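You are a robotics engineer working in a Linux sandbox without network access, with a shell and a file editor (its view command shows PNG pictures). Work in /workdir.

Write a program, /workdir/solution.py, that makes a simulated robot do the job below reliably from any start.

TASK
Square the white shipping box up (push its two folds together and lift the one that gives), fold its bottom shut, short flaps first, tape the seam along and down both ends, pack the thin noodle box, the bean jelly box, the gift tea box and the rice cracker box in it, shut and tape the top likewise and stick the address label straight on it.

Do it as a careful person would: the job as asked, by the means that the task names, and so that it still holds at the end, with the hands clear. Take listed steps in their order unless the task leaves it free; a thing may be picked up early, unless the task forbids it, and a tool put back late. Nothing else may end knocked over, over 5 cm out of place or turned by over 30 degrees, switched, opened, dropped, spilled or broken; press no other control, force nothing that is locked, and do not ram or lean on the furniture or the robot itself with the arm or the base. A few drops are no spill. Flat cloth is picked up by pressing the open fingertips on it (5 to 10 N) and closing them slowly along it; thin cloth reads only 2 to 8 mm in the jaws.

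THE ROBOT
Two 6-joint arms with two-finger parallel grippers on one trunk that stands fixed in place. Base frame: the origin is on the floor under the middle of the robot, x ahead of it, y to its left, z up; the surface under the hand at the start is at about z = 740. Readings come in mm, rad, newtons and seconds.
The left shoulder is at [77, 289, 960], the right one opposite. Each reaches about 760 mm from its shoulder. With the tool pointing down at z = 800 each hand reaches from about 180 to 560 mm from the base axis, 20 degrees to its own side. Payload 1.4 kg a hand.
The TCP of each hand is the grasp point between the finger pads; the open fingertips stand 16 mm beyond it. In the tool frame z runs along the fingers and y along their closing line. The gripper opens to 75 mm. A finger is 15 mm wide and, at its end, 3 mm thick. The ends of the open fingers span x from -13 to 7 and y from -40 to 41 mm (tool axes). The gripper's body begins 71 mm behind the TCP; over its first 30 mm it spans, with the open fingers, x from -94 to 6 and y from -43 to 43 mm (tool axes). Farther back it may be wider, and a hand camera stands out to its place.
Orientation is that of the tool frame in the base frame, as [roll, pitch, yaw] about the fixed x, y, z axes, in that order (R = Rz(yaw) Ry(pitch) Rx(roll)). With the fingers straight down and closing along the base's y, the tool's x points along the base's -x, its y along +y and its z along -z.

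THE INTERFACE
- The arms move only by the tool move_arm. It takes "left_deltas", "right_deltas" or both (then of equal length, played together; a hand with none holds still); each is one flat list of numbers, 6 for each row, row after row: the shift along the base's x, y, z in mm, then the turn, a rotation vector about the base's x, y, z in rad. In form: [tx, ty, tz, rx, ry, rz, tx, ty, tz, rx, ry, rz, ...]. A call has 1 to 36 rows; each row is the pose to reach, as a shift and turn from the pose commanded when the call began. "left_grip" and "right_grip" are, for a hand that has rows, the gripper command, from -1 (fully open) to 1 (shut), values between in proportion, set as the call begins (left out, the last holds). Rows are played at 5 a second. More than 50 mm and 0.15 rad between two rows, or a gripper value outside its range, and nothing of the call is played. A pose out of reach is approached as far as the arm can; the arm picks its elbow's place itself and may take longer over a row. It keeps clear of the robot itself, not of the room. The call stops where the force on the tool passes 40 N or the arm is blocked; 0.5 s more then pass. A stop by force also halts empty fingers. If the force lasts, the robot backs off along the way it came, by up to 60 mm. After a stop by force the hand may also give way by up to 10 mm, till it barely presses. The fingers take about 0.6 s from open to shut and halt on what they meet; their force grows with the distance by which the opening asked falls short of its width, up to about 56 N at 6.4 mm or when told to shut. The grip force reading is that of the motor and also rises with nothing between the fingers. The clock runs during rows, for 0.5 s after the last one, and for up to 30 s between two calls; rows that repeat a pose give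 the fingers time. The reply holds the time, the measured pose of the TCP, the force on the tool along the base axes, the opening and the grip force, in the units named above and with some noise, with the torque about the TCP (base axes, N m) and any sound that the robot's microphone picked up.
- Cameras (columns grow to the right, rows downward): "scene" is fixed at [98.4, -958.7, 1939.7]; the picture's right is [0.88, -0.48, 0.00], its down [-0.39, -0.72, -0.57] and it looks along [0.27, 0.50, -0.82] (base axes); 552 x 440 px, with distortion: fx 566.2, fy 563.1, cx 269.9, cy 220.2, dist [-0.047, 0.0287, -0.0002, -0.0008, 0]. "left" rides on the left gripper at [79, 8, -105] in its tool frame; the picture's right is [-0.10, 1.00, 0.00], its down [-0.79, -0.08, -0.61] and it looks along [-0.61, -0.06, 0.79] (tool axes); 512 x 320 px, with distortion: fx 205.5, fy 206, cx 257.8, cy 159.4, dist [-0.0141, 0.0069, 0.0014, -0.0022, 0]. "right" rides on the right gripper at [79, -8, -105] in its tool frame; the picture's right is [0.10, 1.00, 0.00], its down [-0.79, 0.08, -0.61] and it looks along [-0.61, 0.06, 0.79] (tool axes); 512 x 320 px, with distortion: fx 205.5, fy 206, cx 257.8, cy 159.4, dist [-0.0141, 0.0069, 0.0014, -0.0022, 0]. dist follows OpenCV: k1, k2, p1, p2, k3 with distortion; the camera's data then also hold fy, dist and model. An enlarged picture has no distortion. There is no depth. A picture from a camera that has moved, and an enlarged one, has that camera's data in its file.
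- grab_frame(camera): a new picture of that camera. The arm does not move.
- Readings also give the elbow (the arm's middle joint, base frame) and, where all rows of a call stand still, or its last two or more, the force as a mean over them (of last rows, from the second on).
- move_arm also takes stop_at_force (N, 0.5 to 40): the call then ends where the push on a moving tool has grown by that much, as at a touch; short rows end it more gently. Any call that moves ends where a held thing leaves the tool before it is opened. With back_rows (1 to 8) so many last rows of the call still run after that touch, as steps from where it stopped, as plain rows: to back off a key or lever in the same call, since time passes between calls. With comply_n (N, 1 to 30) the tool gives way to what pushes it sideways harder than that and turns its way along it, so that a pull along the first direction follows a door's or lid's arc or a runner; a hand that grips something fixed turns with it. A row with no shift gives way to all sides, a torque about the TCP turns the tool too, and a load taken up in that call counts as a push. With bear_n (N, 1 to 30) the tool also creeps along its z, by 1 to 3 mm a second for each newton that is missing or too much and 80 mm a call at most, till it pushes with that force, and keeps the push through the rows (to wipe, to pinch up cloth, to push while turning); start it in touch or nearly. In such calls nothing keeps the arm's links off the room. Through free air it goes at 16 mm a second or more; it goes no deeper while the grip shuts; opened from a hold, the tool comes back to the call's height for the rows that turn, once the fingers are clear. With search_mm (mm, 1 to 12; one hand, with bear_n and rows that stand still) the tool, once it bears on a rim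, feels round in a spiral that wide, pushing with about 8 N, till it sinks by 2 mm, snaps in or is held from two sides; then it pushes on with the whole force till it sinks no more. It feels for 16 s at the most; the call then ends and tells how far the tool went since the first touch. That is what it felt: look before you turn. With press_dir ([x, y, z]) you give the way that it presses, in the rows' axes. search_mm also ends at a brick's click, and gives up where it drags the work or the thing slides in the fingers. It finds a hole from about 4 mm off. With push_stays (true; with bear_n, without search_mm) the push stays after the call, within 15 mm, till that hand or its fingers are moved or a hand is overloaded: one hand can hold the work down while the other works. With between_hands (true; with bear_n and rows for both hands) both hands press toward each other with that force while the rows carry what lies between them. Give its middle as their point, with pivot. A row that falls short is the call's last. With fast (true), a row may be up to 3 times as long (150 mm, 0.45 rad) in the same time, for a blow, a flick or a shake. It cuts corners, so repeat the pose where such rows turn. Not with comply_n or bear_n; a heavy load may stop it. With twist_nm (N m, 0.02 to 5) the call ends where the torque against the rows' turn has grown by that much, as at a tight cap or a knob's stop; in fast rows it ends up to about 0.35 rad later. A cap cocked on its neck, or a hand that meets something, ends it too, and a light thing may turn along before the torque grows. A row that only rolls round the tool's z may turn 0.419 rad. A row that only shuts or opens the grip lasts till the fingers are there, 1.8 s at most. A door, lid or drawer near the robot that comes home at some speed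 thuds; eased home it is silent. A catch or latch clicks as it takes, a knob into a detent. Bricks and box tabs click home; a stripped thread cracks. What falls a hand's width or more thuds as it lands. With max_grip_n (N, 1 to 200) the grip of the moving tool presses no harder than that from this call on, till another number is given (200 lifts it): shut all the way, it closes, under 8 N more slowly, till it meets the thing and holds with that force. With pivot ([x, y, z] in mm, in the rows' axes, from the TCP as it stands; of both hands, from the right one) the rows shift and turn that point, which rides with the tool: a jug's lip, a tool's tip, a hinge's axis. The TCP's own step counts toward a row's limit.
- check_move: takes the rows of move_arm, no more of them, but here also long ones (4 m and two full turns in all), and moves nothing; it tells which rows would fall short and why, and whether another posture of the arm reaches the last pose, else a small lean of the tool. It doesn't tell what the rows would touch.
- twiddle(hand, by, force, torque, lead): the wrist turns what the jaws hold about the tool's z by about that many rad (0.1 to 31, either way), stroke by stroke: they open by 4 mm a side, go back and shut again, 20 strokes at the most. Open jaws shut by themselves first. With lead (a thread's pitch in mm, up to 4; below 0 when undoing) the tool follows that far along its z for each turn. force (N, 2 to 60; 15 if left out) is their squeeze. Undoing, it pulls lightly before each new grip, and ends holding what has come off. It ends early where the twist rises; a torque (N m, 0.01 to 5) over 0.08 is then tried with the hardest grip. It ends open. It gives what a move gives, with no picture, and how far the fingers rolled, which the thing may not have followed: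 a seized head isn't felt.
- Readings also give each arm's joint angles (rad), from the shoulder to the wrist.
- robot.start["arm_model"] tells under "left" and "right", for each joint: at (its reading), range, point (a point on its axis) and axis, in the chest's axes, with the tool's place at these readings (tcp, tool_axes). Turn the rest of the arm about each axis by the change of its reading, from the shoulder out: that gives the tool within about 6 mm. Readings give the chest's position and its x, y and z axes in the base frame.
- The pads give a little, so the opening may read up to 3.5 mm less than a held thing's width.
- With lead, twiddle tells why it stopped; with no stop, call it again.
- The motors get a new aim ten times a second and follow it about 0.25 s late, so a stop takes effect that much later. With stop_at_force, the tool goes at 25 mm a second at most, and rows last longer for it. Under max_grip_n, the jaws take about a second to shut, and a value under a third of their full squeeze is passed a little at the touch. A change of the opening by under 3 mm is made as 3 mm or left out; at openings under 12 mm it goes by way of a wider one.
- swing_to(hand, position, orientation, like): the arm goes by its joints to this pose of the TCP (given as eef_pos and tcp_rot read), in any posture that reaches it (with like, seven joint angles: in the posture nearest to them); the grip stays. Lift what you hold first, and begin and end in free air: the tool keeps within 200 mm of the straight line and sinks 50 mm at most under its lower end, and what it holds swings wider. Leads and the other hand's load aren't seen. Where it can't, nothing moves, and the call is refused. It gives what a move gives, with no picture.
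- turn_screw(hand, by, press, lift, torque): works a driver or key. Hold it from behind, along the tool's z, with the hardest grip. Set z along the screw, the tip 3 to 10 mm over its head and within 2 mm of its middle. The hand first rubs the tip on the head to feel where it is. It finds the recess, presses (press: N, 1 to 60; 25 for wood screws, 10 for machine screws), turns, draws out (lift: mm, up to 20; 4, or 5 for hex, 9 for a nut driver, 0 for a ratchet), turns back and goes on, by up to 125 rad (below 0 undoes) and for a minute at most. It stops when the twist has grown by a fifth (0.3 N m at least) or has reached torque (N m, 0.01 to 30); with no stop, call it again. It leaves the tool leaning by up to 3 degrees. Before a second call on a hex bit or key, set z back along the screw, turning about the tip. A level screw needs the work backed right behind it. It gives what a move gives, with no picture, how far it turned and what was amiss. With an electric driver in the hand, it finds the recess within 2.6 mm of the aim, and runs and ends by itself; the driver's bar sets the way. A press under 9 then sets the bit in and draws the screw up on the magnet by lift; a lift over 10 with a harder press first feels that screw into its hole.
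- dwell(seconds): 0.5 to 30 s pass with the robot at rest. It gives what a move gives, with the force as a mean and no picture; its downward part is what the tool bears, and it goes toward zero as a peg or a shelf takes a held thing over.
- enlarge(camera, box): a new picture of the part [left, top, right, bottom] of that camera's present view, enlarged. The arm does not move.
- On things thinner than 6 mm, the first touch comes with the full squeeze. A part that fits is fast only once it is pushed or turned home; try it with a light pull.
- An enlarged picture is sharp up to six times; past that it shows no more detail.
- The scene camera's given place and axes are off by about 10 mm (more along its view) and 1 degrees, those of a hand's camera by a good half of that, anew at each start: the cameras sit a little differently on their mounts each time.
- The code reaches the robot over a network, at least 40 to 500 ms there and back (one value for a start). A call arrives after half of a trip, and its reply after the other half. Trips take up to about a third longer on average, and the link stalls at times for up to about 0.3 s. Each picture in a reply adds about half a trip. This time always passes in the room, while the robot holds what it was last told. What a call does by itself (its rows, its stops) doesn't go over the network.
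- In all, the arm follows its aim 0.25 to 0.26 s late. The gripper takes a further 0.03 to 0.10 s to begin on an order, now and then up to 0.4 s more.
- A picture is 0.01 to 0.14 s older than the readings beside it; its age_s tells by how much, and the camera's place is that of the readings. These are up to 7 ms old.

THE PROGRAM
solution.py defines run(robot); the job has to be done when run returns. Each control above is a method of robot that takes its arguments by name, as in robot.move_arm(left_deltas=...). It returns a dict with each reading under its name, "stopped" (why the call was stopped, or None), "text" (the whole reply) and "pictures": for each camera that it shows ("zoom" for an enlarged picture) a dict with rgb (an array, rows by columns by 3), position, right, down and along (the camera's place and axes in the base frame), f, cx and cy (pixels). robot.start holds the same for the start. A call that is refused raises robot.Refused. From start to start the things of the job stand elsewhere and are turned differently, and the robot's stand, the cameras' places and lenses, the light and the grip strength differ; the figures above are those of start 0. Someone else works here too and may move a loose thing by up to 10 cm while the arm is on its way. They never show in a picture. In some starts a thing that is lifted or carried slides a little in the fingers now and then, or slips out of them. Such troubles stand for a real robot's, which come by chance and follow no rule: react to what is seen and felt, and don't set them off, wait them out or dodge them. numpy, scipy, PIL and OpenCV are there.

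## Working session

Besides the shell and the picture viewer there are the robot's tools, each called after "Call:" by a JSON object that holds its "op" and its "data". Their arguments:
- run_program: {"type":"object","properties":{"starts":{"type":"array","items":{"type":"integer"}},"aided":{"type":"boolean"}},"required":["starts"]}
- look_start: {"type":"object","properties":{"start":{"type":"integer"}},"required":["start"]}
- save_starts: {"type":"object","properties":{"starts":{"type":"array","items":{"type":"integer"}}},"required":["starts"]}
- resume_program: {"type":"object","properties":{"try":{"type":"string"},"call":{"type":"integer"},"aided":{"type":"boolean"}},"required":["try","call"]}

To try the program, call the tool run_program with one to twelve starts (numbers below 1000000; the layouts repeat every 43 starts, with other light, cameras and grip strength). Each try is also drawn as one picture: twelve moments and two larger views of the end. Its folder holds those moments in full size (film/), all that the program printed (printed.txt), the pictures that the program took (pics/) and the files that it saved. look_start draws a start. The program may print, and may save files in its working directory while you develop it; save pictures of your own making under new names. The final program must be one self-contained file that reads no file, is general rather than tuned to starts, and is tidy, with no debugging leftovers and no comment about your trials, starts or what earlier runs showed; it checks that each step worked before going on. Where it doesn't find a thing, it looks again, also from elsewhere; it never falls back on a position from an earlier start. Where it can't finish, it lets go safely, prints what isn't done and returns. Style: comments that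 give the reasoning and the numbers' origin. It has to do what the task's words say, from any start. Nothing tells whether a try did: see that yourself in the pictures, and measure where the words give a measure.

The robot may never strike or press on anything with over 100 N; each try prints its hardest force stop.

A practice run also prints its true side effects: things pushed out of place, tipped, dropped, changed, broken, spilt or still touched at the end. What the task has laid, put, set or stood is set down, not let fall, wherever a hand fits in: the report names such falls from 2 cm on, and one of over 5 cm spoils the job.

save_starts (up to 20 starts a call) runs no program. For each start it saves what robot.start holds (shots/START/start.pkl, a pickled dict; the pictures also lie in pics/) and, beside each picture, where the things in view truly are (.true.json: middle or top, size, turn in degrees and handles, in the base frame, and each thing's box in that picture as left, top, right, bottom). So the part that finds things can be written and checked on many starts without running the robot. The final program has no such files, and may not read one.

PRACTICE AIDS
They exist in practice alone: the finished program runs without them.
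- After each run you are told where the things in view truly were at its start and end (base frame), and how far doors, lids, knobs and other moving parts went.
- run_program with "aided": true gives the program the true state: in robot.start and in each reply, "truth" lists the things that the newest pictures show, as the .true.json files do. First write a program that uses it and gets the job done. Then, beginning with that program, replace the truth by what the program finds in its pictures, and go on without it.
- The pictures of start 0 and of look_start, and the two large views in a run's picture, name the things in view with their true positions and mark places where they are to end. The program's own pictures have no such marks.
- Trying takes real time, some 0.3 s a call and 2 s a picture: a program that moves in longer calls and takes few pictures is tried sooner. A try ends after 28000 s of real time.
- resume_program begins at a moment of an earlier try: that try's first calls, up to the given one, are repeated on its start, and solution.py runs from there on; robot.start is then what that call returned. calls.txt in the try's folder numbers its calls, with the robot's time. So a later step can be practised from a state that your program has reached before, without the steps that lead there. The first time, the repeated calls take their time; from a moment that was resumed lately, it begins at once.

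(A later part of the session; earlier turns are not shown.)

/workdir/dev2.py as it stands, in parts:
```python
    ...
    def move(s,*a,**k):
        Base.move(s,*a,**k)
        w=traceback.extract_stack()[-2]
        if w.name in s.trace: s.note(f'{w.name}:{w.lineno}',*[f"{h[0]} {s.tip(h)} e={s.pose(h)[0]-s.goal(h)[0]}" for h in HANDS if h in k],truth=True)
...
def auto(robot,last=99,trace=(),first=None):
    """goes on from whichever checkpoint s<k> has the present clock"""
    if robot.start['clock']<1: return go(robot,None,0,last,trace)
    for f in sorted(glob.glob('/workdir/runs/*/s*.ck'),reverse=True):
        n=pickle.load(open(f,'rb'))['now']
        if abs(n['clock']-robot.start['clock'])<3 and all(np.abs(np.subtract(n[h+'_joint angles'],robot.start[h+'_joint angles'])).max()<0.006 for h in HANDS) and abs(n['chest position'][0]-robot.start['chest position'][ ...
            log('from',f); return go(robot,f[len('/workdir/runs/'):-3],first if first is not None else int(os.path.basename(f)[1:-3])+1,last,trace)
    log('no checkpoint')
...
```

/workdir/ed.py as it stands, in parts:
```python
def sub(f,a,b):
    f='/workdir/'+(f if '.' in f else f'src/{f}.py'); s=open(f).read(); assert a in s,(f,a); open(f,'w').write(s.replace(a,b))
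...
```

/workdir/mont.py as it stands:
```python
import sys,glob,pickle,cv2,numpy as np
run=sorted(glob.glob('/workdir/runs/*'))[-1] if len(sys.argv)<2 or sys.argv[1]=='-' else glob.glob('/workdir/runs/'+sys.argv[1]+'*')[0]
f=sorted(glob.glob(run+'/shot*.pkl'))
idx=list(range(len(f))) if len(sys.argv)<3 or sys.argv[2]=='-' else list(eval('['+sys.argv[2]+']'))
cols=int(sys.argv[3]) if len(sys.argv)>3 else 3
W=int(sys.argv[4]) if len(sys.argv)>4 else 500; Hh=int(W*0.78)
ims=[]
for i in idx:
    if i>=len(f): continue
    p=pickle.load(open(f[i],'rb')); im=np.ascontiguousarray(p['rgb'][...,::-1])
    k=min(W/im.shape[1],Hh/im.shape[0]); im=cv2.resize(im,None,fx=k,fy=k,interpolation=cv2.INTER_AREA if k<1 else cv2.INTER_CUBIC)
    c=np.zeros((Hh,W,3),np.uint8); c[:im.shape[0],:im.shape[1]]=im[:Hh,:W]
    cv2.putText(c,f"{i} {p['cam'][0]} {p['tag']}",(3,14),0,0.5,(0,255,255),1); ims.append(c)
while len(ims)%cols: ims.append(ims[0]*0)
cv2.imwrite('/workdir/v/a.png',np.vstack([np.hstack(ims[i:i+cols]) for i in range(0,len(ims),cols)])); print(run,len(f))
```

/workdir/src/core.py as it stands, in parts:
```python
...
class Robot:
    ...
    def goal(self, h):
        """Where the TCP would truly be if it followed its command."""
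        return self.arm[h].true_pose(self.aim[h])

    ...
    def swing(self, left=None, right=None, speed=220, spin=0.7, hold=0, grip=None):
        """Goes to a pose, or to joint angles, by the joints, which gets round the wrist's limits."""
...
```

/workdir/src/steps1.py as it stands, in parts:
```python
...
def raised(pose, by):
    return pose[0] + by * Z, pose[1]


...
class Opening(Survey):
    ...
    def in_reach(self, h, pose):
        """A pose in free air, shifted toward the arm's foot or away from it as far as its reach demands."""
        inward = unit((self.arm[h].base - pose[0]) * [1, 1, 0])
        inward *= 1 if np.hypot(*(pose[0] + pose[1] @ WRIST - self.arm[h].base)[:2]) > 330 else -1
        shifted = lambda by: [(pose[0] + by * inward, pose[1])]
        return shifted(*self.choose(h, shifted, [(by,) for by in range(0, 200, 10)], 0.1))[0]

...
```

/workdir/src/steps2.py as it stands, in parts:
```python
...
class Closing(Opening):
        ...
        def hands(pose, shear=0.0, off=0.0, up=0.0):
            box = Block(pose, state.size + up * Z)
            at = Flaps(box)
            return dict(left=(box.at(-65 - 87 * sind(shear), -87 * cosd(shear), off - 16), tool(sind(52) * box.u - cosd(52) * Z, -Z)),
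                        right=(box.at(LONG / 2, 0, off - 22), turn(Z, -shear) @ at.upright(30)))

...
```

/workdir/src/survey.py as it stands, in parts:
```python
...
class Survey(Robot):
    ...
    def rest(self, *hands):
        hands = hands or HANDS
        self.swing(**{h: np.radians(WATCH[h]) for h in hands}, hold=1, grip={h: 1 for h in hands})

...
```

```bash
cd /workdir && cat src/steps2.py
```

```text
from steps1 import *


class Flaps:
    """Poses of the hands at the flaps of the upright carton; the top of `box` is where the flaps lie when shut."""

    def __init__(self, box):
        self.box, self.u, self.v = box, box.u, box.v
        self.low_left = tool(-Z + 1.54 * box.u + 0.14 * box.v, -Z)      # leaning 57 degrees, for the left arm's reach

    def upright(self, lean):
        return turn(self.u, lean) @ tool(-Z, -self.v)

    def short(self, h, angle, push=0.0, off=0.0, up=0.0):
        """A hand at its short flap: the left one with shut fingers, the right one with the outer of its open fingers.

        From 45 degrees on the tips slide toward the crease, so that their friction holds the light carton down."""
        out = SIDE[h] * self.u
        along, normal = cosd(angle) * Z - sind(angle) * out, cosd(angle) * out + sind(angle) * Z
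        tip = self.box.at(0, -14, up - 5.5) + LONG / 2 * out + np.interp(angle, [45, 90], [70, 52]) * along + (off + 2) * normal
        if h == 'left':
            return (*by_tip(tip + 4 * normal, self.low_left), -push * normal)
        return (*by_tip(tip - 37.5 * out, self.upright(np.interp(angle, [0, 90], [20, 10]))), -push * normal)

    def bridge(self, up, push=0.0, along=0.0):
        """The open right hand in the middle, one finger on each short flap."""
        return (*by_tip(self.box.at(along, -14, up - 3.5), self.upright(10 + max(0, up) / 8)), -push * Z)

    def slanted(self, lean, out):
        return turn(self.u, out) @ tool(-sind(lean) * self.u - cosd(lean) * Z, Z)

    def long_held(self, side, angle, back=0.0, down=0.0):
        """The left hand holding a long flap (side -1: the near one) by its left end."""
        fold = turn(side * self.u, angle)
        R = fold @ tool(sind(82) * self.u - cosd(82) * Z, -Z)
        return self.box.at(0, side * 87, -2) + fold @ (66 * Z - 103 * self.u) - back * R[:, 2], R, -down * Z

    def on_near(self, up, push, across):
        return (*by_tip(self.box.at(50, across, 2.5 + up), self.slanted(25, 25)), -push * Z)

    def on_both(self, up, push=0.0, across=0.0, along=-65.0):
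        """The left hand, half open, one finger on either side of the seam."""
        return (*by_tip(self.box.at(along, across, 4.5 + up), tool(sind(55) * self.u - cosd(55) * Z, -Z)), -push * Z)


class Closing(Opening):
    # ------------------------------------------------------------ folding

    def straighten(self, state):
        """Sets the carton square on the station, held by two adjoining flaps: sheared by 7 degrees, it would buckle under the folding."""
        def hands(pose, shear=0.0, off=0.0, up=0.0):
            box = Block(pose, state.size + up * Z)
            at = Flaps(box)
            return dict(left=(box.at(-65 - 87 * sind(shear), -87 * cosd(shear), off - 16), tool(sind(52) * box.u - cosd(52) * Z, -Z)),
                        right=(box.at(LONG / 2, 0, off - 22), turn(Z, -shear) @ at.upright(30)))

        for slack in (1, 1.3, 1.6, 2):
            self.find_box(state)
            pose, shear = self.box.pose, self.shear
            if (np.abs(np.r_[pose - self.station, shear]) < slack * vec(12, 12, 4, 2.5)).all():
                return
            self.swing(**hands(pose, shear, 60), grip={'left': -0.2, 'right': -0.2})
            self.move(**hands(pose, shear), speed=60)
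            self.move(**hands(pose, shear), hold=4, grip={'left': 1, 'right': 1}, max_grip_n=200)
            self.note('straighten', self.gap('left'), self.gap('right'))  #dev
            if min(self.gap(h) for h in HANDS) > 1.5:                   # both have their flap
                way = [hands(pose, shear, up=4), hands(self.station, -1, up=4), hands(self.station, -1)]
                self.move(**{h: [w[h] for w in way] for h in HANDS}, speed=50, spin=0.2)
                self.box = Block(self.station, state.size)
            self.move(**{h: self.goal(h) for h in HANDS}, hold=3, grip={'left': 0, 'right': 0})
            self.move(**{h: raised(self.goal(h), 60) for h in HANDS})
            self.rest()
        raise Trouble('the carton does not stay square on its place')

    def fold_short_flaps(self):
        """A flap needs about 4 N, far more than the carton's friction bears, so both are folded at once and alike."""
        at = Flaps(self.box)
        both = lambda *ways: {h: [at.short(h, *w) for w in ways] for h in HANDS}
        self.swing(left=at.short('left', 0, 0, 70)[:2], right=at.short('right', 0, 0, 110, 35)[:2], grip={'left': 1, 'right': -1})
        self.move(**both((0, 0, 25, 35), (0, 0, 15)))
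        self.settle(**{h: at.short(h, 0, 0, 15) for h in HANDS}, within=2, tries=1)
        self.move(**both((0,), (8, 2), (25, 2.7)), speed=40)
        self.move(**both((45, 3.3), (65, 4)), speed=50)
        self.move(**both((80, 4.5), (94, 4.5)), speed=50)
        push = 4.5
        while push < 9 and self.tip('left')[2] > at.box.at(0)[2] - 1:   # the right finger has to pass over this flap
            push += 0.7
            self.move(left=at.short('left', 94, push))
        # The open fingers reach only 6 mm on to each flap, so the hand looks where the gap between the two is.
        self.follow_box(short_flap_ends(at.box.size[2] - 5), 'right', (1, 6, 2))
        at, beside = Flaps(self.box), 0.0
        for _ in range(4):
            self.move(right=at.bridge(2, 3, beside), speed=40)
            miss = (at.box.c - self.tip('right')) @ at.u
            if abs(miss) < 1.5:
                break
            beside += 0.8 * miss
        self.move(right=at.bridge(-10, 5, beside / 2), speed=40)
        self.move(left=[at.short('left', 70, 0, 5), at.short('left', 40, 0, 60)], speed=80)
        self.note('bridge', push, beside, self.tip('right') - at.box.at(0), truth=True, look='right')  #dev

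    def bend_long_flap(self, at, side):
        """Gripped and turned about its crease, the flap does not push the carton away."""
        self.move(left=at.long_held(side, 0, 70), grip={'left': -0.2})
        self.move(left=at.long_held(side, 0), speed=60)
        self.grip('left', 1, max_grip_n=200)
        self.note('long flap', side, self.gap('left'), self.pose('left')[0] - self.goal('left')[0])  #dev
        self.move(left=[at.long_held(side, a, 0, 3) for a in (10, 25, 40)], spin=0.4)
        if side < 0:                                                    # the near flap now traps the short ones
            self.move(right=[at.bridge(0), at.bridge(120)], speed=100)
            self.rest('right')
        self.move(left=[at.long_held(side, a, 0, 3) for a in (55, 66, 75)], spin=0.4)
        self.move(left=[at.long_held(side, a, 0, 1) for a in (60, 42)])
        self.grip('left', 0)
        self.move(left=at.long_held(side, 42, 70))

    def press_flaps(self, at):
        """Presses the half-bent long flaps flat. The left hand stays on them."""
        self.move(left=self.in_reach('left', at.on_both(105, 0, 15, -70)), grip={'left': -1})
        self.swing(right=at.on_near(100, 0, -70)[:2], grip={'right': 1})
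        self.move(right=[at.on_near(*w) for w in ((75, 0, -62), (55, 2, -52), (25, 5, -42), (0, 11, -38))], speed=50)
        self.move(left=[at.on_both(*w, -70) for w in ((70, 0, 18), (50, 3, 15), (25, 6, 6), (0, 10, 0))], speed=50)
        self.move(left=at.on_both(0, 18, 0, -70), right=at.on_near(0, 0, -38))
        self.move(right=at.on_near(90, 0, -60))
        self.move(left=at.on_both(0, 10, 0, -70), grip={'left': 0})
        self.move(left=at.on_both(0, 20))
        self.rest('right')

    def shut(self, standing, shut):
        """Folds the four upper flaps of the carton, which takes it from one state to the other."""
        self.straighten(standing)
        self.box = Block(self.box.pose, shut.size)
        self.fold_short_flaps()
        at = Flaps(self.box)
        for side in (-1, 1):
            self.bend_long_flap(at, side)
        self.note('tent', truth=True)  #dev
        self.press_flaps(at)
        self.note('pressed', self.tip('left') - at.box.at(0))  #dev
        self.follow_box(shut, 'right')

    # ------------------------------------------------------------ taping

    def fetch_gun(self):
        for _ in range(4):
            if self.room('right', [TAPING.lying(self.gun)]) < 0:
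                self.shift_gun([self.parking])
            if self.take_gun(TAPING):
                self.arm['right'].works_at = TAPING.in_tool(TAPING.ROLLER)
                self.move(right=self.above('right', TAPING.lying(self.gun), 175), speed=80)
                return
        raise Trouble('the tape gun cannot be picked up')

    def park_gun(self):
        self.swing(right=self.above('right', TAPING.lying(self.parking), 175))
        self.lay_gun(TAPING, self.parking)
        self.rest('right')

    def stroke(self, end):
        """Lays tape from 52 mm down the right end over the top, as far as `end`, and cuts it."""
        box, at = self.box, Flaps(self.box)
        u = box.u
        gun = lambda along, up, lean, push=0 * Z: TAPING.rolling(box.at(along, 0, up), u, lean, push)
        self.swing(right=gun(190, -30, 25)[:2])
        self.note('gun up', truth=True, look='right')  #dev
        self.move(right=gun(150, -52, 25), speed=60)
        self.settle(right=gun(150, -52, 25)[:2])
        self.move(right=gun(134, -52, 25), speed=30)
        # 6.5 N make the tape stick, 9 N would tip the carton; the roller goes wide round the corner so as not to catch it.
        self.move(right=[gun(134, -52, 25, -6.5 * u), gun(134, -5, 25, -6.5 * u), gun(134, 8, 25, -4 * u), gun(132, 22, 25, -1 * u)], speed=25)
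        self.move(right=[gun(118, 22, 15), gun(108, 17, 10), gun(105, 14, 5, -5 * Z), gun(20, 12, 0, -7 * Z)], speed=35)
        self.move(left=[at.on_both(0), at.on_both(35), at.on_both(50, along=-220)])
        self.rest('left')
        self.move(right=gun(end, 12, 0, -7 * Z), speed=40)
        self.move(right=[gun(end, 12, lean, -6 * Z) for lean in (15, 25, 32, 38)], spin=0.25, hold=2)     # tipping it cuts the tape
        self.move(right=[gun(end, 12, 35), gun(end, 60, 20), gun(220, 60, 15)], speed=120)

    def spin(self, state, yaw):
        """Turns the shut carton clockwise by about a quarter, to this yaw: the hands push opposite walls, each near its leading corner."""
        box = self.box
        n = max((box.u, box.v, -box.u, -box.v), key=lambda d: d @ turn(Z, 170)[:, 0])
        half, lever = (LONG / 2 + 2, 55) if abs(n @ box.u) > 0.9 else (WIDE / 2 + 4, 85)
        by = -((box.yaw - yaw) % 180)
        shift = Block(self.station, box.size).c - box.c

        def at(h, lean, s, off=0.0, up=0.0):
            out = turn(Z, s * by) @ n * -SIDE[h]
            p = box.at(0, 0, -22) + s * shift + half * out + lever * cross(out, Z)
            p, R = against(p, out, self.outward(h, p, lean, None if h == 'left' else -out), box.at(0)[2])
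            return p + off * out + up * Z, R

        way = lambda h, lean: ([at(h, lean, 0, 18, 50), at(h, lean, 0, 18)] + [at(h, lean, s) for s in np.linspace(0, 1, 7)]
                               + [at(h, lean, 1, 18), at(h, lean, 1, 18, 50)])
        ways = {h: way(h, *self.choose(h, lambda lean: way(h, lean), [(lean,) for lean in leans]))
                for h, leans in (('left', (40, 50, 60, 70)), ('right', (0, 10, 20, 30, 40)))}
        self.swing(**{h: w[0] for h, w in ways.items()}, grip={'left': 1, 'right': 1})
        self.move(**{h: w[1:] for h, w in ways.items()}, speed=70)
        self.rest()
        self.find_box(state, guess=(*self.station[:2], yaw))

    def tape(self, state):
        """The gun reaches only the right end, so the seam gets two overlapping strips, with a half turn between them."""
        self.fetch_gun()
        self.stroke(-95)
        self.park_gun()
        self.find_box(state)
        self.note('strip', truth=True)  #dev
        self.save(f'strip{state.size[2]:.0f}')  #dev
        for yaw in (0, -90):
            self.spin(state, yaw)
        self.save(f'spun{state.size[2]:.0f}')  #dev
        self.fetch_gun()
        at = Flaps(self.box)
        self.swing(left=self.in_reach('left', at.on_both(55)), grip={'left': 0})
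        self.move(left=[at.on_both(0), at.on_both(0, 20)], speed=80)
        self.stroke(0)
        self.park_gun()
        self.find_box(state)

    # ------------------------------------------------------------ turning over

    def tip_over(self, before, after, *how):
        for _ in range(3):
            self.tumble(*how)
            if self.find_box(before, after, guess=self.station) is after:
                return
        raise Trouble('the carton does not tip over')

    def stand_up(self):
        """From the tube to standing on its top flaps, the bottom flaps up."""
        self.tip_over(TUBE, STANDING, (-33, 35), 193, 168, -50, 5)

    def turn_over(self):
        self.tip_over(BOTTOM_UP, LYING, (-60, 117), 200, 148, 15)
        self.tip_over(LYING, OPEN, (3, 40), 113, 92, -48)
```

```bash
cd /workdir && cat src/steps3.py; cat dev2.py
```

```text
from steps2 import *


def holding(item, hold, up=0.0, roll=0.0):
    """The hand's pose at an item, `up` mm higher and rolled about the item's length.

    hold: which way along the item the hand faces, its lean along and its tilt across it, and the tips' offset."""
    way, lean, tilt, offset = hold
    ahead, (_, width, height) = way * item.u, item.size
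    tips = max(height - 20, 8 + (width / 2 + 4) * abs(sind(tilt))) * Z + offset * ahead
    rolled = turn(item.u, roll)
    return by_tip(item.c + (up + width / 2 * abs(sind(roll))) * Z + rolled @ tips,
                  rolled @ turn(item.u, tilt) @ tool(sind(lean) * ahead - cosd(lean) * Z, -ahead))


def pinching(tip, ahead, slant, pitch):
    """The fingers one over the other on a label that runs `ahead`, coming in at a slant and pitched down."""
    along = turn(Z, slant) @ ahead
    return by_tip(tip, turn(cross(Z, ahead), pitch) @ tool(along, cross(Z, along)))


# The label's red band, in the frame of the label as it lies on the shut carton.
BAND = Shape(RED, border(*[(x, y, SHUT.size[2]) for x, y in ((57, -38), (57, 38), (43, 38), (43, -38), (57, -38))]), 5)


class Job(Closing):
    # ------------------------------------------------------------ packing

    def fits(self, h, item, hold, others):
        """Whether the hand reaches the item in this way without touching anything."""
        pose, gap = holding(item, hold), item.size[1] + 16
        if np.hypot(*(pose[0] + pose[1] @ WRIST - self.arm[h].base)[:2]) > 540:         # the arm at full stretch
            return False
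        parts = hand_parts(pose, gap)
        hand, body = np.vstack(parts), np.vstack(parts[2:])
        if min([(block.distance(hand[:, :3]) - hand[:, 3]).min() for block in others]
               + [(np.minimum(item.distance(body[:, :3]), body[:, 2] - TABLE) - body[:, 3]).min()]) < 4:
            return False
        return self.room(h, [pose, holding(item, hold, 60)], gap) > 0.06 and self.spare(h, pose, others, gap) > 3

    def hold_for(self, h, item, others):
        """The plainest hold in which this hand can take the item, or None. The right hand has to hold it square, to fit into the carton."""
        out = unit((item.c - self.arm[h].base) * [1, 1, 0])
        holds = [(way, lean * away, tilt * np.sign(item.v @ out), offset * away) for way in (1, -1) for away in [np.sign(way * item.u @ out)]
                 for lean in ((0, -12, 12, -24, 24, 34, 44) if h == 'left' else (0,)) for tilt in ((0, 7, 14) if h == 'left' else (0,)) for offset in (0, -12)]
        effort = lambda hold: np.abs(hold[1:]) @ [1, 2.5, 2] - 10 * hold[0] * item.u @ out
        return next((hold for hold in sorted(holds, key=effort) if self.fits(h, item, hold, others)), None)

    def relay_for(self, item, hold, others):
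        """A free place where the left hand can set the item down and the right hand can take it, or None."""
        middle = self.station[:2] + [-20, 250]
        spots = [(x, y, yaw) for x, y in grid(middle, 170, 20) for yaw in range(-150, 91, 15)]
        for x, y, yaw in sorted(spots, key=lambda s: np.hypot(*(s[:2] - middle)) + abs(s[2]) / 2):
            spot = Block((x, y, yaw + 90 * (hold[0] - 1)), item.size)
            rim = spot.outline()
            if rim[:, 0].min() > self.edge + 10 and min(block.distance(rim).min() for block in others) > 20:
                if self.fits('left', spot, hold, others) and self.hold_for('right', spot, others):
                    return spot
        return None

    def around_item(self, name):
        return self.obstacles(name) + [self.box]

    def next_move(self):
        """The item to deal with next, in the listed order as far as the hands can get at them, and how."""
        for name, item in self.goods.items():
            others = self.around_item(name)
            hold = self.hold_for('right', item, others)
            if hold:
                return self.put_in, name, hold
            hold = self.hold_for('left', item, others)
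            spot = hold and self.relay_for(item, hold, others)
            if spot:
                return self.hand_on, name, hold, spot
        return self.draw_near, max(self.goods, key=lambda name: apart([self.goods[name]], self.around_item(name)))

    def still_there(self, h, name):
        """Looks at the item from the approaching hand. Returns False if it has to be planned for anew."""
        before = self.goods[name]
        self.goods[name] = item = self.find_item(name, self.look(h), before.pose)
        return np.linalg.norm(item.c - before.c) < 8 and abs(item.yaw - before.yaw) < 6

    def take(self, h, name, hold):
        at = lambda up: holding(self.goods[name], hold, up)
        width = self.goods[name].size[1]
        self.swing(**{h: self.above(h, at(0), 260 if h == 'right' else 150)}, grip={h: 1 - (width + 18) / 37.5})
        self.move(**{h: at(60)}, hold=1)
        if not self.still_there(h, name):
            return False
        self.move(**{h: at(40)})
        self.settle(**{h: at(40)})
        self.move(**{h: at(0)}, speed=60)
        self.settle(**{h: at(0)}, within=2, tries=1)
        self.grip(h, 1, 8, max_grip_n=14)                               # enough for 100 g, and it leaves no dent
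        self.note('gripped', name, self.gap(h), width)  #dev
        if abs(self.gap(h) - width + 1) > 5:
            self.grip(h, 1 - (width + 18) / 37.5)
            self.move(**{h: at(60)}, speed=70)
            return False
        self.move(**{h: at(55)}, speed=70)
        return True

    def put(self, h, item, hold, floor=0.0, roll=0.0):
        at = lambda up: holding(item, hold, floor + up, roll)
        self.move(**{h: at(25)}, speed=100)
        self.settle(**{h: at(25)})
        self.move(**{h: at(1)}, speed=40)
        self.grip(h, 1 - (item.size[1] + 9) / 37.5, max_grip_n=200)
        self.move(**{h: at(45)}, speed=70)

    def hand_on(self, name, hold, spot):
        """The left hand, which does not reach the carton, sets the item down for the right one."""
        if self.take('left', name, hold):
            self.move(left=self.above('left', self.goal('left'), 130))
            self.swing(left=self.above('left', holding(spot, hold), 130))
            self.put('left', spot, hold)
            self.goods[name] = spot
        self.move(left=self.above('left', self.goal('left'), 150))
        self.rest('left')

    def draw_near(self, name):
        """Draws an item that no hand can grip toward the middle of the left arm's reach."""
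        item = self.goods[name]
        way = self.dragging('left', item.at(0), 70 * unit(vec(400, 250, TABLE) - item.c), self.around_item(name))
        if not way:
            raise Trouble('no hand gets at the ' + name)
        self.drag(1, left=way)
        self.rest('left')
        self.check_goods(self.look_aside())

    def put_in(self, name, hold):
        """Two stacks, lengthwise and side by side; the hand leans 10 degrees toward the middle to clear the flaps."""
        if self.take('right', name, hold):
            item, box = self.goods[name], self.box
            side = min(self.stacks, key=self.stacks.get)
            yaw = box.yaw + 180 * (item.u @ box.u < 0)
            there = lambda across: Block((*box.at(0, side * across)[:2], yaw), item.size)
            roll = 10 * side * np.sign(there(0).u @ box.u)
            over, entering = holding(there(0), hold, box.size[2] + 16), holding(there(20), hold, 120, roll / 2)
            self.move(right=self.above('right', self.goal('right'), over[0][2] - TABLE))
            self.swing(right=over)
            self.settle(right=over)
            self.move(right=entering, speed=100)
            self.put('right', there(35), hold, self.stacks[side], roll)
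            self.move(right=[entering, over], speed=120)
            self.stacks[side] += item.size[2]
            del self.goods[name]
            self.note('packed', name, look='right', truth=True)  #dev
        else:
            self.move(right=self.above('right', self.goal('right'), 260))
        self.rest('right')

    def pack(self):
        self.stacks = {1: 7.0, -1: 7.0}                                 # two layers of card
        self.straighten(OPEN)
        self.check_goods(self.look_aside())
        for _ in range(24):
            step, *how = self.next_move()
            self.note(step.__name__, *[getattr(x, 'pose', x) for x in how])  #dev
            step(*how)
            if not self.goods:
                return
        raise Trouble('the hands do not get at the ' + ' and the '.join(self.goods))

    # ------------------------------------------------------------ the label

    def on_feeder(self, back, slant, up=0.0):
        """The left hand at the label's overhanging end, its tips `back` mm from the label's middle."""
        ahead = turn(Z, self.label[2]) @ X
        return pinching(vec(*self.label[:2], TABLE + 75 + up + (back - 42) / 5) - back * ahead, ahead, slant, 15)

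    def stick_label(self):
        """As the instruction card shows it: on top, along the seam and beside it."""
        self.spin(SHUT, 0)                                              # the seam now points where the left hand can lay the label
        box = self.box
        laying = lambda slant, along, up: pinching(box.at(along, 42, up), box.u, slant, 25)

        def ease(slant):
            taking = [self.on_feeder(95, slant, 60), self.on_feeder(75, slant), self.on_feeder(42, slant)]
            room = min(self.room('left', taking), self.room('left', [laying(slant, -22, 72), laying(slant, -41, 12)]))
            return min(room / 0.15, min(self.spare('left', pose, [box], 30) for pose in taking) / 15, 1) - abs(slant + 30) / 200

        for _ in range(3):
            before, slant = self.label, max(range(-60, -24, 5), key=ease)
            self.swing(left=self.in_reach('left', self.on_feeder(95, slant, 60)), hold=1, grip={'left': 0.2})
            self.label = self.find_label(self.look('left'), self.label)
            if np.abs(self.label - before).max() < 10:
                break
        self.note('label', self.label, slant, ease(slant))  #dev
        for back, speed in ((75, 150), (42, 40)):
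            self.move(left=self.on_feeder(back, slant), speed=speed)
            self.settle(left=self.on_feeder(back, slant))
        self.grip('left', 1, 8, max_grip_n=20)
        self.move(left=self.on_feeder(52, slant, 12), speed=20)
        self.move(left=self.on_feeder(100, slant, 60), speed=30)
        self.note('label off', look='left', truth=True)  #dev
        self.swing(left=laying(slant, -22, 72))
        self.settle(left=laying(slant, -22, 72))
        # The far end droops and lands first; the hand then draws back as it sinks, so that the label lies down taut.
        self.move(left=[laying(slant, *w) for w in ((-22, 58), (-32, 40), (-38, 25), (-41, 12))], speed=30)
        dab = lambda along, up, push=0: (*by_tip(box.at(along, 42, up), tool(0.2 * box.u - Z, -box.u)), -push * Z)
        dabs = lambda *places: [dab(along, *w) for along in places for w in ((13,), (0, 6), (0, 6), (13,))]
        self.swing(right=dab(45, 70)[:2], grip={'right': -0.3})
        self.move(right=dabs(45, 15, 5)[:-1], speed=60)
        self.grip('left', 0.75, max_grip_n=200)
        p, R = self.goal('left')
        self.move(left=(p - 45 * R[:, 2] + 5 * Z, R), speed=25)
        self.move(left=(p - 80 * R[:, 2] + 60 * Z, R))
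        self.rest('left')
        self.move(right=[dab(5, 13)] + dabs(-20, -47) + [dab(-47, 60)], speed=60)
        self.rest()
        self.find_box(SHUT)
        box = self.box
        band = self.find('the label on the carton', lambda views: around(BAND, views, (*box.at(0, 42)[:2], box.yaw), 0.5), self.look()).pose
        self.note('band', band[:3], box.pose, truth=True)  #dev
        if abs(band[2] - box.yaw) > 10:
            print('The label is not straight.')

    def return_gun(self):
        """Lays the gun where it was, or as near to that as the arm reaches."""
        inward = unit(self.arm['right'].base[:2] - self.home[:2])
        self.shift_gun([self.home + [*(nearer * inward), -turned] for nearer, turned in ((0, 0), (10, 8), (20, 12), (28, 18))])
        self.rest()

    def steps(self):
        return [('finding the things', self.survey), ('making room', self.make_room), ('squaring the box', self.square),
                ('standing it up', self.stand_up), ('folding the bottom shut', lambda: self.shut(STANDING, BOTTOM_UP)),
                ('taping the bottom', lambda: self.tape(BOTTOM_UP)), ('turning the box over', self.turn_over), ('packing', self.pack),
                ('folding the top shut', lambda: self.shut(OPEN, SHUT)), ('taping the top', lambda: self.tape(SHUT)),
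                ('sticking the label on', self.stick_label), ('putting the tape gun back', self.return_gun)]
"""development wrapper for the src modules"""
import sys; sys.path.insert(0,'/workdir/src')
from steps3 import *
import glob, pickle, os, time, traceback
np.set_printoptions(precision=1,suppress=True,linewidth=220)
_log=[None]
def log(*a):
    if _log[0] is None: _log[0]=open('log.txt','a')
    print(*a,file=_log[0],flush=True)
def dev(Base):
  class Dev(Base):
    def __init__(s,robot,state=None):
        if state is None: s.calls=0; s.truth={}; Base.__init__(s,robot); s.see(robot.start); s.scene=robot.start['pictures']['scene']
        else: s.__dict__.update(pickle.load(open(state,'rb'))); s.robot=robot
        s.shots=0
    def see(s,r):
        s.fresh=set()
        for t in r.get('truth') or []: k=t['name'].replace('white shipping ',''); s.truth[k]=t; s.fresh.add(k)
    def call(s,name,**a):
        r=Base.call(s,name,**a); s.calls+=1; s.see(r)
        for l in r['text'].split('\n'):
            if l.startswith('heard'): log('   ~',l,'call',s.calls)
        if name=='move_arm':
            with open('moves.txt','a') as f:
                w=[x for x in traceback.extract_stack() if '/src/steps' in x.filename or 'survey' in x.filename][-1:]
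                print(s.calls,s.now['clock'],*[f'{x.name}:{x.lineno}' for x in w],*[f"{h[0]} tip={s.tip(h)} d={s.read_pose(h)[0]-s.told[h][0]} F={s.force(h)} g={s.gap(h)}" for h in HANDS if h+'_deltas' in a],r['stopped'] or '',file=f)
        if name in ('grab_frame','enlarge'):
            pic=dict(r['pictures']['zoom' if name=='enlarge' else a['camera']]); pic['cam']=a['camera']
            pic['tag']='>'.join(f.name for f in traceback.extract_stack()[:-1] if '/src/' in f.filename and f.name not in ('look','<listcomp>'))[-40:]
            pic['state']={k:v for k,v in s.now.items() if k not in ('pictures','arm_model')}; pic['truth']=dict(s.truth); pic['fresh']=s.fresh; pic['error']={h:s.arm[h].error for h in HANDS}; pic['load']={h:s.arm[h].load for h in HANDS}; pic['call']=s.calls
            pickle.dump(pic,open(f'shot{s.shots:03d}.pkl','wb')); s.shots+=1
        return r
    trace=()
    def move(s,*a,**k):
        Base.move(s,*a,**k)
        w=traceback.extract_stack()[-2]
        if w.name in s.trace: s.note(f'{w.name}:{w.lineno}',*[f"{h[0]} {s.tip(h)} e={s.pose(h)[0]-s.goal(h)[0]}" for h in HANDS if h in k],truth=True)
    def save(s,name):
        pickle.dump({k:v for k,v in s.__dict__.items() if k!='robot'},open(name+'.ck','wb')); log('## checkpoint',name,'call',s.calls,'t',s.now['clock'])
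    def note(s,*a,truth=False,look=False,zoom=None):
        log(f"[{s.calls} {s.now['clock']:.0f}s]",*[round(x,2) if isinstance(x,float) else x for x in a])
        if look: s.look(look)
        if truth:
            s.zoom(zoom if zoom is not None else vec(*getattr(s,'station',(400,-250))[:2],820),520); s.angles(); s.tell(a[0])
    def tell(s,tag):
        T=s.truth; g=lambda k:(np.int32(T[k].get('centre',T[k].get('top'))).tolist(),int(T[k]['yaw']),T[k].get('tilt')) if k in s.fresh else None
        if 'gun' in tag:
            log('      true gun',g('blue tape gun'),'expected',s.pose('right')[0]+s.pose('right')[1]@TAPING.in_tool(29*Z) if s.arm['right'].load[0] else '','gap',s.gap('right'))
        if tag=='packed': log('      true',[g(k) for k in GOODS])
        if tag in('band','label off'): log('      true label',g('address label'))
        if tag in('box','flat','pinch','top'):
            P=lambda k:vec(*T[k]['centre']); F=s.fresh
            if {'box left wall','box right wall'}<=F: log('      true box',(P('box left wall')+P('box right wall'))/2,round(heading(P('box right wall')-P('box left wall')),1))
    def rep(s,tag='',hs=HANDS):
        for h in ([hs] if isinstance(hs,str) else hs):
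            p,R=s.pose(h); g,G=s.goal(h)
            log(f"{tag} t={s.now['clock']} {h[0]} tip={s.tip(h)} e={p-g} er={np.degrees(logm(R@G.T))} F={s.force(h)} g={s.gap(h)}")
    def shot(s,cam='scene'): s.call('grab_frame',camera=cam)
    def zoom(s,p,size=300):
        c=s.scene; d=np.array(p)-c['position']; z=d@c['along']; u=c['cx']+c['f']*(d@c['right'])/z; v=c['cy']+c['f']*(d@c['down'])/z; k=size/2*c['f']/z
        s.call('enlarge',camera='scene',box=[int(x) for x in (max(0,u-k*1.25),max(0,v-k),min(552,u+k*1.25),min(440,v+k))])
    def angles(s,tag=''):
        log('   ang',tag,' '.join(f"{k.replace('box ','').replace(' flap','').replace(' bottom','B').replace(' top','T').replace(' wall','W')}={t['now']:.0f}" for k,t in sorted(s.truth.items()) if 'now' in t and k in s.fresh),
            *[(k,t.get('centre',t.get('top')),t['yaw'],t.get('tilt')) for k,t in s.truth.items() if k in s.fresh and k=='box'])
  return Dev
def auto(robot,last=99,trace=(),first=None):
    """goes on from whichever checkpoint s<k> has the present clock"""
    if robot.start['clock']<1: return go(robot,None,0,last,trace)
    for f in sorted(glob.glob('/workdir/runs/*/s*.ck'),reverse=True):
        n=pickle.load(open(f,'rb'))['now']
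        if abs(n['clock']-robot.start['clock'])<3 and all(np.abs(np.subtract(n[h+'_joint angles'],robot.start[h+'_joint angles'])).max()<0.006 for h in HANDS) and abs(n['chest position'][0]-robot.start['chest position'][0])<0.5:
            log('from',f); return go(robot,f[len('/workdir/runs/'):-3],first if first is not None else int(os.path.basename(f)[1:-3])+1,last,trace)
    log('no checkpoint')
def go(robot,ck=None,first=0,last=99,trace=()):
    """runs the steps first..last; ck = checkpoint file of an earlier try"""
    b=dev(Job)(robot,ck and f'/workdir/runs/{ck}.ck'); b.trace=trace
    for k,(name,step) in enumerate(b.steps()):
        if first<=k<=last:
            log('==',k,name)
            try: step()
            except Exception as e:
                log('FAILED',name,repr(e)[:300],' '.join(f'{f.name}:{f.lineno}' for f in traceback.extract_tb(e.__traceback__) if '/src/' in f.filename))
                b.note('end',truth=True); b.shot(); return b
            b.save(f's{k}')
    log('DONE'); return b
def resumed(robot,run):
    """the checkpoint of that run whose clock is the present one"""
    for f in glob.glob(f'/workdir/runs/{run}/*.ck'):
        if abs(pickle.load(open(f,'rb'))['now']['clock']-robot.start['clock'])<3: return f[len('/workdir/runs/'):-3]
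```

```bash
cd /workdir && cat ed.py d.sh r.sh lg.sh && cat dry2.py
```

```text
def sub(f,a,b):
    f='/workdir/'+(f if '.' in f else f'src/{f}.py'); s=open(f).read(); assert a in s,(f,a); open(f,'w').write(s.replace(a,b))
def cut(f,a,b,new):
    f='/workdir/'+(f if '.' in f else f'src/{f}.py'); s=open(f).read(); i=s.index(a); j=s.index(b,i) if b else len(s); open(f,'w').write(s[:i]+new+s[j:])
#!/bin/bash
cd /workdir; export OMP_NUM_THREADS=1 OPENBLAS_NUM_THREADS=1; python3 dry2.py 0 1 2 3 4 5 6 7 8 9 > /tmp/m1.txt 2>&1 &
timeout 570 python3 dry2.py 10 11 12 13 14 15 16 17 18 19 > /tmp/m2.txt 2>&1; wait; cat /tmp/m1.txt /tmp/m2.txt | cut -c1-${W:-420}
#!/bin/bash
# r.sh [run] [idx] [cols] [w]
cd /workdir; R=$(ls -d runs/${1:-}* | tail -1); [ "$1" = "-" ] && R=$(ls -d runs/* | tail -1)
sed -e 's/np.int64//g; s/array//g; s/  */ /g; s/[a-z]*T=-*[012] //g; s/backW=[0-9]* //; s/leftW=[0-9]* //; s/fold_short_flaps/fsf/' $R/log.txt | sed -n "/${F:-.}/,\$p" | grep -v "${X:-^$}" | cut -c1-${C:-190} | head -${N:-60}; python3 mont.py $(basename $R) ${2:--} ${3:-4} ${4:-400}
#!/bin/bash
# lg.sh RUN 'regex' : matching log lines of all starts of a run
cd /workdir/runs; for d in $1*; do echo "--- $d"; grep -aE "$2" $d/log.txt | sed -e 's/np.int64//g; s/array//g; s/  */ /g' | cut -c1-${C:-170} | tail -${N:-60}; done
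"""dry run with perfectly following arms on the truth of the saved starts; finders return what was expected"""
import sys,os,traceback,json,glob; sys.path.insert(0,'/workdir'); os.chdir('/tmp')
from dev2 import *
import dev2
dev2._log[0]=sys.stdout
def things(n):
    T={}
    for f in glob.glob(f'/workdir/shots/{n}/pics/*.true.json'):
        for t in json.load(open(f))['things']: T[t['name'].replace('white shipping ','')]=t
    return T
GUNS={0:(460,-657,2),4:(537,-591,20),7:(519,-696,27),9:(531,-660,-3),11:(445,-567,-1),14:(526,-670,1)}
EDGES={0:252,4:291,7:270,9:258,11:153,14:300}
class R0:
    def __init__(s,n): s.start=pickle.load(open(f'/workdir/shots/{n}/start.pkl','rb'))
def make(n,verbose=False):
    b=dev(Job)(R0(n)); seen={}; b.tight=seen; b.time=0; T=things(n); C=type(b)
    if 'box' in T: b.flat=vec(*T['box']['centre'][:2],T['box']['yaw'])
    else:
        k=[k for k in ('box back wall','box left wall','box right wall') if k in T][0]; t=T[k]; u=unit(cross(Z,vec(*t['axis'])*[1,1,0])); u*=-np.sign(u[1])
        b.flat=vec(*(vec(*t['centre'])-{'box back wall':170,'box left wall':-35,'box right wall':205}[k]*u)[:2],heading(u))
    b.goods={k:Block((*T[k]['centre'][:2],T[k]['yaw']),GOODS[k][0]) for k in GOODS}; t=T['address label']; b.label=vec(*t['centre'][:2],t['yaw']+90)
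    low=min(x.outline()[:,0].min() for x in b.obstacles()+[flat_block(b.flat)])
    b.edge=EDGES.get(n,min(low-25,300)); b.gun=vec(*GUNS.get(n,(*(flat_block(b.flat).at(0)[:2]*[0,1]+[b.edge+240,-360]),10)))
    def play(s,tracks,grip=None,**o):
        s.time+=max(len(t) for t in tracks.values())/5+0.9
        st=[f for f in traceback.extract_stack() if 'steps' in f.filename or 'survey' in f.filename]; w=f'{st[-1].name}:{st[-1].lineno}'; names=[f.name for f in st]
        for h,t in tracks.items():
            s.aim[h],s.push[h]=t[-1]; q=np.zeros(7); q[Arm.JOINTS]=t[-1][0]; s.now[h+'_joint angles']=q
            if grip and h in grip: s.now[h+'_finger_gap']=max(37.5*(1-grip[h]),0 if not o else 21 if 'take_gun' in names else s.goods[s.current].size[1] if 'take' in names else 3)
            r=s.arm[h].range; Q=np.array([x[0] for x in t]); room=np.minimum(Q-r[:,0],r[:,1]-Q).min(0)
            def rec(k,d): seen[f'{w} {h[0]} {k}']=min(seen.get(f'{w} {h[0]} {k}',99),round(float(d),2 if k[0]=='j' else None))
            if names[-1]=='rest' and len(st)>1: w=f'{st[-2].name}:{st[-2].lineno}r'
            if room.min()<0.02: rec('j%d'%(room.argmin()+1),room.min())
            if not s.collide: continue
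            O={k.split()[1]:v for k,v in s.goods.items() if not(k==s.current and {'take','put','hand_on','put_in','draw_near'}&set(names))}
            if 'stick_label' not in names: O['feeder']=s.obstacles()[0]
            if not any('gun' in k for k in names) and not s.arm['right'].load[0]: O.update({f'gun{i}':x for i,x in enumerate(gun_blocks(s.gun))})
            if hasattr(s,'box') and (sys._getframe(1).f_code.co_name=='swing' or {'hand_on','draw_near','take','take_gun','lay_gun'}&set(names)) and not(names[-1]=='rest' and {'spin','tumble'}&set(names)): O['box']=s.box
            for q in Q[::2]:
                parts=s.arm[h].parts(q,s.gap(h)); B=np.vstack(parts[:7])
                for k,o_ in O.items():
                    d=(o_.distance(B[:,:3])-B[:,3]).min()
                    if d<3: rec(k,d)
                P=np.vstack(parts[2:7]); d=(P[:,2]-P[:,3]).min()-TABLE
                if d<6: rec('table',d)
                d=(np.maximum.reduce([B[:,0]-170,B[:,2]-890,np.abs(B[:,1])-440])-B[:,3]).min()
                if d<3: rec('plate',d)
                o2='left' if h=='right' else 'right'
                if len(tracks)==1 or q is Q[-1]:
                    A=np.vstack(s.arm[o2].parts(s.aim[o2],s.gap(o2)))[::3]; B=B[::3]; d=(np.linalg.norm(A[:,None,:3]-B[:,:3],axis=2)-A[:,3:]-B[:,3]).min()
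                    if d<8: rec('arm',d)
    C.play=play; C.look=lambda s,*a:[]; C.save=lambda *a:None; b.current=None; b.collide=True
    C.note=lambda s,*a,**k:verbose and print('  ',*a)
    C.find_gun=lambda s,v,near=None:near; C.find_label=C.find_gun; C.find_item=lambda s,n,v,near:s.goods[n]; C.check_goods=lambda *a:None
    C.find_flat=lambda s,*a:s.flat; C.find=lambda s,*a:s.box; C.follow_box=lambda *a:1
    def fb(s,*states,guess=None):
        state=states[-1]; s.box=Block(s.box.pose if guess is None else guess,state.size); s.shear=0
        if state is STANDING and not hasattr(s,'once'): s.box=Block(s.box.pose+[65,0,3],state.size); s.once=1
        return state
    C.find_box=fb
    d0,n0=C.drag,C.next_move
    def drag(s,g,**w):
        d0(s,g,**w); sh={h:(x[4][0]-x[3][0])[:2] for h,x in w.items()}; s.plan+=str(len(w))
        if len(w)==2:
            p={h:(x[3][0]+TIP*x[3][1][:,2])[:2]+sh[h] for h,x in w.items()}; yaw=heading(p['right']-p['left'])
            s.flat=np.r_[(p['right']+p['left'])/2-85*turn(Z,yaw)[:2,0],yaw]
        elif 'right' in w: s.flat=s.flat+[*sh['right'],0]
        else: i=s.goods[s.current]; s.goods[s.current]=Block(i.pose+[*sh['left'],0],i.size)
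    def nm(s): r=n0(s); s.current=r[1]; s.plan+=r[0].__name__[0]+r[1].split()[1][0]+' '; return r
    b.plan=''; C.drag,C.next_move=drag,nm; b.rest(); b.time=0
    return b
def go(b,which=None):
    for k,(name,step) in enumerate(b.steps()):
        if k and (which is None or k in which):
            try: step()
            except Trouble as e: return f'{name}: {e} '+' '.join(f'{f.name}:{f.lineno}' for f in traceback.extract_tb(e.__traceback__) if 'steps' in f.filename)
    return 'ok'
if __name__=='__main__':
    for n in [int(a) for a in sys.argv[1:] if a!='v'] or range(20):
        b=make(n,'v' in sys.argv); t=time.time(); r=go(b)
        print(n,r,round(b.time),b.station,getattr(b,'parking',''),b.plan,'; '.join(f'{k} {v}' for k,v in b.tight.items()),f'({time.time()-t:.0f}s)',flush=True)
```

```bash
cd /workdir && python3 - <<'E'
from ed import *
sub('steps2',"self.swing(**hands(pose, shear, 60), grip={'left': -0.2, 'right': -0.2})","self.swing(**{h: self.in_reach(h, p) for h, p in hands(pose, shear, 60).items()}, grip={'left': -0.2, 'right': -0.2})")
sub('steps2',"self.move(**{h: raised(self.goal(h), 60) for h in HANDS})\n            self.rest()","self.move(**{h: self.in_reach(h, raised(self.goal(h), 60)) for h in HANDS})\n            self.rest()")
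E
python3 dry2.py 7 14 0 | cut -c1-500
cat > solution.py <<'E'
import sys; sys.path.insert(0,'/workdir')
from dev2 import *
def run(robot): auto(robot,4,('straighten','fold_short_flaps','press_flaps','bend_long_flap'))
E
```

```text
7 ok 1023 [ 400. -275.  -90.] [ 303.5 -730.2    3. ] 2pj hn pn ht pt pc   (6s)
14 ok 1042 [ 415. -265.  -90.] [ 332.2 -730.4    6. ] 2hn pn pj ht pt hc pc   (6s)
0 ok 1023 [ 400. -255.  -90.] [ 270.4 -714.5    0. ] 2hn pn pj pt hc pc   (6s)
```

Call:
{"op": "resume_program", "data": {"try": "067_start9", "call": 126, "aided": true}}

```text
start 9: the program ran to its end; ended at 382 s after 90 calls; force stops 0; side effects: gift carton front bottom is still touched; picture: runs/069_start9/film.png
truly, at the start (base frame, mm): thin noodle box middle [551.0, 170.0, 754.0], turned -151.0 degrees; white shipping box inside top [370.0, -297.0, 828.0], turned -59.0 degrees; bean jelly box middle [376.0, -35.0, 755.0], turned -1.0 degrees; gift tea box middle [414.0, 69.0, 760.0], turned -98.0 degrees; rice cracker box middle [425.0, 187.0, 760.0], turned 93.0 degrees; address label middle [575.0, 29.0, 815.0], turned -121.0 degrees; white shipping box left bottom flap middle [313.0, -291.0, 749.0], turned to 0.0 degrees (shut 90.0, open 0.0); white shipping box left wall middle [391.0, -244.0, 749.0], turned to 2.0 degrees (shut 90.0, open 0.0); white shipping box front bottom flap middle [328.0, -323.0, 742.0], turned to 0.0 degrees (shut 90.0, open 0.0); white shipping box left top flap middle [468.0, -198.0, 749.0], turned to 0.0 degrees (shut 90.0, open 0.0); white shipping box front top flap middle [489.0, -226.0, 742.0], turned to 0.0 degrees (shut 90.0, open 0.0); white shipping box back bottom flap middle [415.0, -469.0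, 752.0], turned to 0.0 degrees (shut 90.0, open 0.0); white shipping box back wall middle [496.0, -420.0, 752.0], turned to 178.0 degrees (shut 90.0, open 0.0); white shipping box right bottom flap middle [437.0, -497.0, 745.0], turned to -0.0 degrees (shut 90.0, open 0.0); white shipping box back top flap middle [576.0, -372.0, 752.0], turned to 0.0 degrees (shut 90.0, open 0.0); label feeder middle [597.0, 16.0, 777.0], turned -121.0 degrees
truly, at the end (base frame, mm): white shipping box middle [443.0, -281.0, 841.0], turned -90.0 degrees; thin noodle box middle [551.0, 170.0, 754.0], turned -151.0 degrees; white shipping box inside top [483.0, -281.0, 930.0], turned -90.0 degrees; bean jelly box middle [376.0, -35.0, 755.0], turned -1.0 degrees; gift tea box middle [414.0, 69.0, 760.0], turned -98.0 degrees; rice cracker box middle [425.0, 187.0, 760.0], turned 93.0 degrees; address label middle [575.0, 29.0, 815.0], turned -121.0 degrees; white shipping box left bottom flap middle [471.0, -198.0, 946.0], turned to 64.0 degrees (shut 90.0, open 0.0); white shipping box front bottom flap middle [388.0, -280.0, 917.0], turned to 5.0 degrees (shut 90.0, open 0.0); white shipping box left wall middle [512.0, -159.0, 895.0], turned to 89.7 degrees (shut 90.0, open 0.0); white shipping box left top flap middle [568.0, -160.0, 824.0], turned to -0.0 degrees (shut 90.0, open 0.0); white shipping box back bottom flap middle [521.0, -282.0, 1023.0], turned to -1.1 degrees (shut 90.0, open 0.0); white shipping box front top flap middle [505.0, -281.0, 771.0], turned to 7.5 degrees (shut 90.0, open 0.0); white shipping box right bottom flap middle [468.0, -366.0, 949.0], turned to 59.5 degrees (shut 90.0, open 0.0); white shipping box back wall middle [579.0, -282.0, 949.0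], turned to 90.3 degrees (shut 90.0, open 0.0); white shipping box right wall middle [510.0, -403.0, 895.0], turned to 89.7 degrees (shut 90.0, open 0.0)
truly, parts that move: white shipping box left bottom flap turns from 90 (shut) to 0 (open) degrees: 0 at the start, 0 to 97.4 on the way, 64 at the end; white shipping box left wall turns from 90 (shut) to 0 (open) degrees: 2 at the start, 2 to 93.1 on the way, 89.7 at the end; white shipping box front bottom flap turns from 90 (shut) to 0 (open) degrees: 0 at the start, -70 to 8.5 on the way, 5 at the end; white shipping box left top flap turns from 90 (shut) to 0 (open) degrees: 0 at the start, 0 to 1.3 on the way, -0 at the end; white shipping box front top flap turns from 90 (shut) to 0 (open) degrees: 0 at the start, -5.9 to 7.6 on the way, 7.5 at the end; white shipping box back bottom flap turns from 90 (shut) to 0 (open) degrees: 0 at the start, -1.7 to 0.3 on the way, -1.1 at the end; white shipping box back wall turns from 90 (shut) to 0 (open) degrees: 178 at the start, 86.9 to 178 on the way, 90.3 at the end; white shipping box right bottom flap turns from 90 (shut) to 0 (open) degrees: -0 at the start, -0.6 to 100.3 on the way, 59.5 at the end
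```

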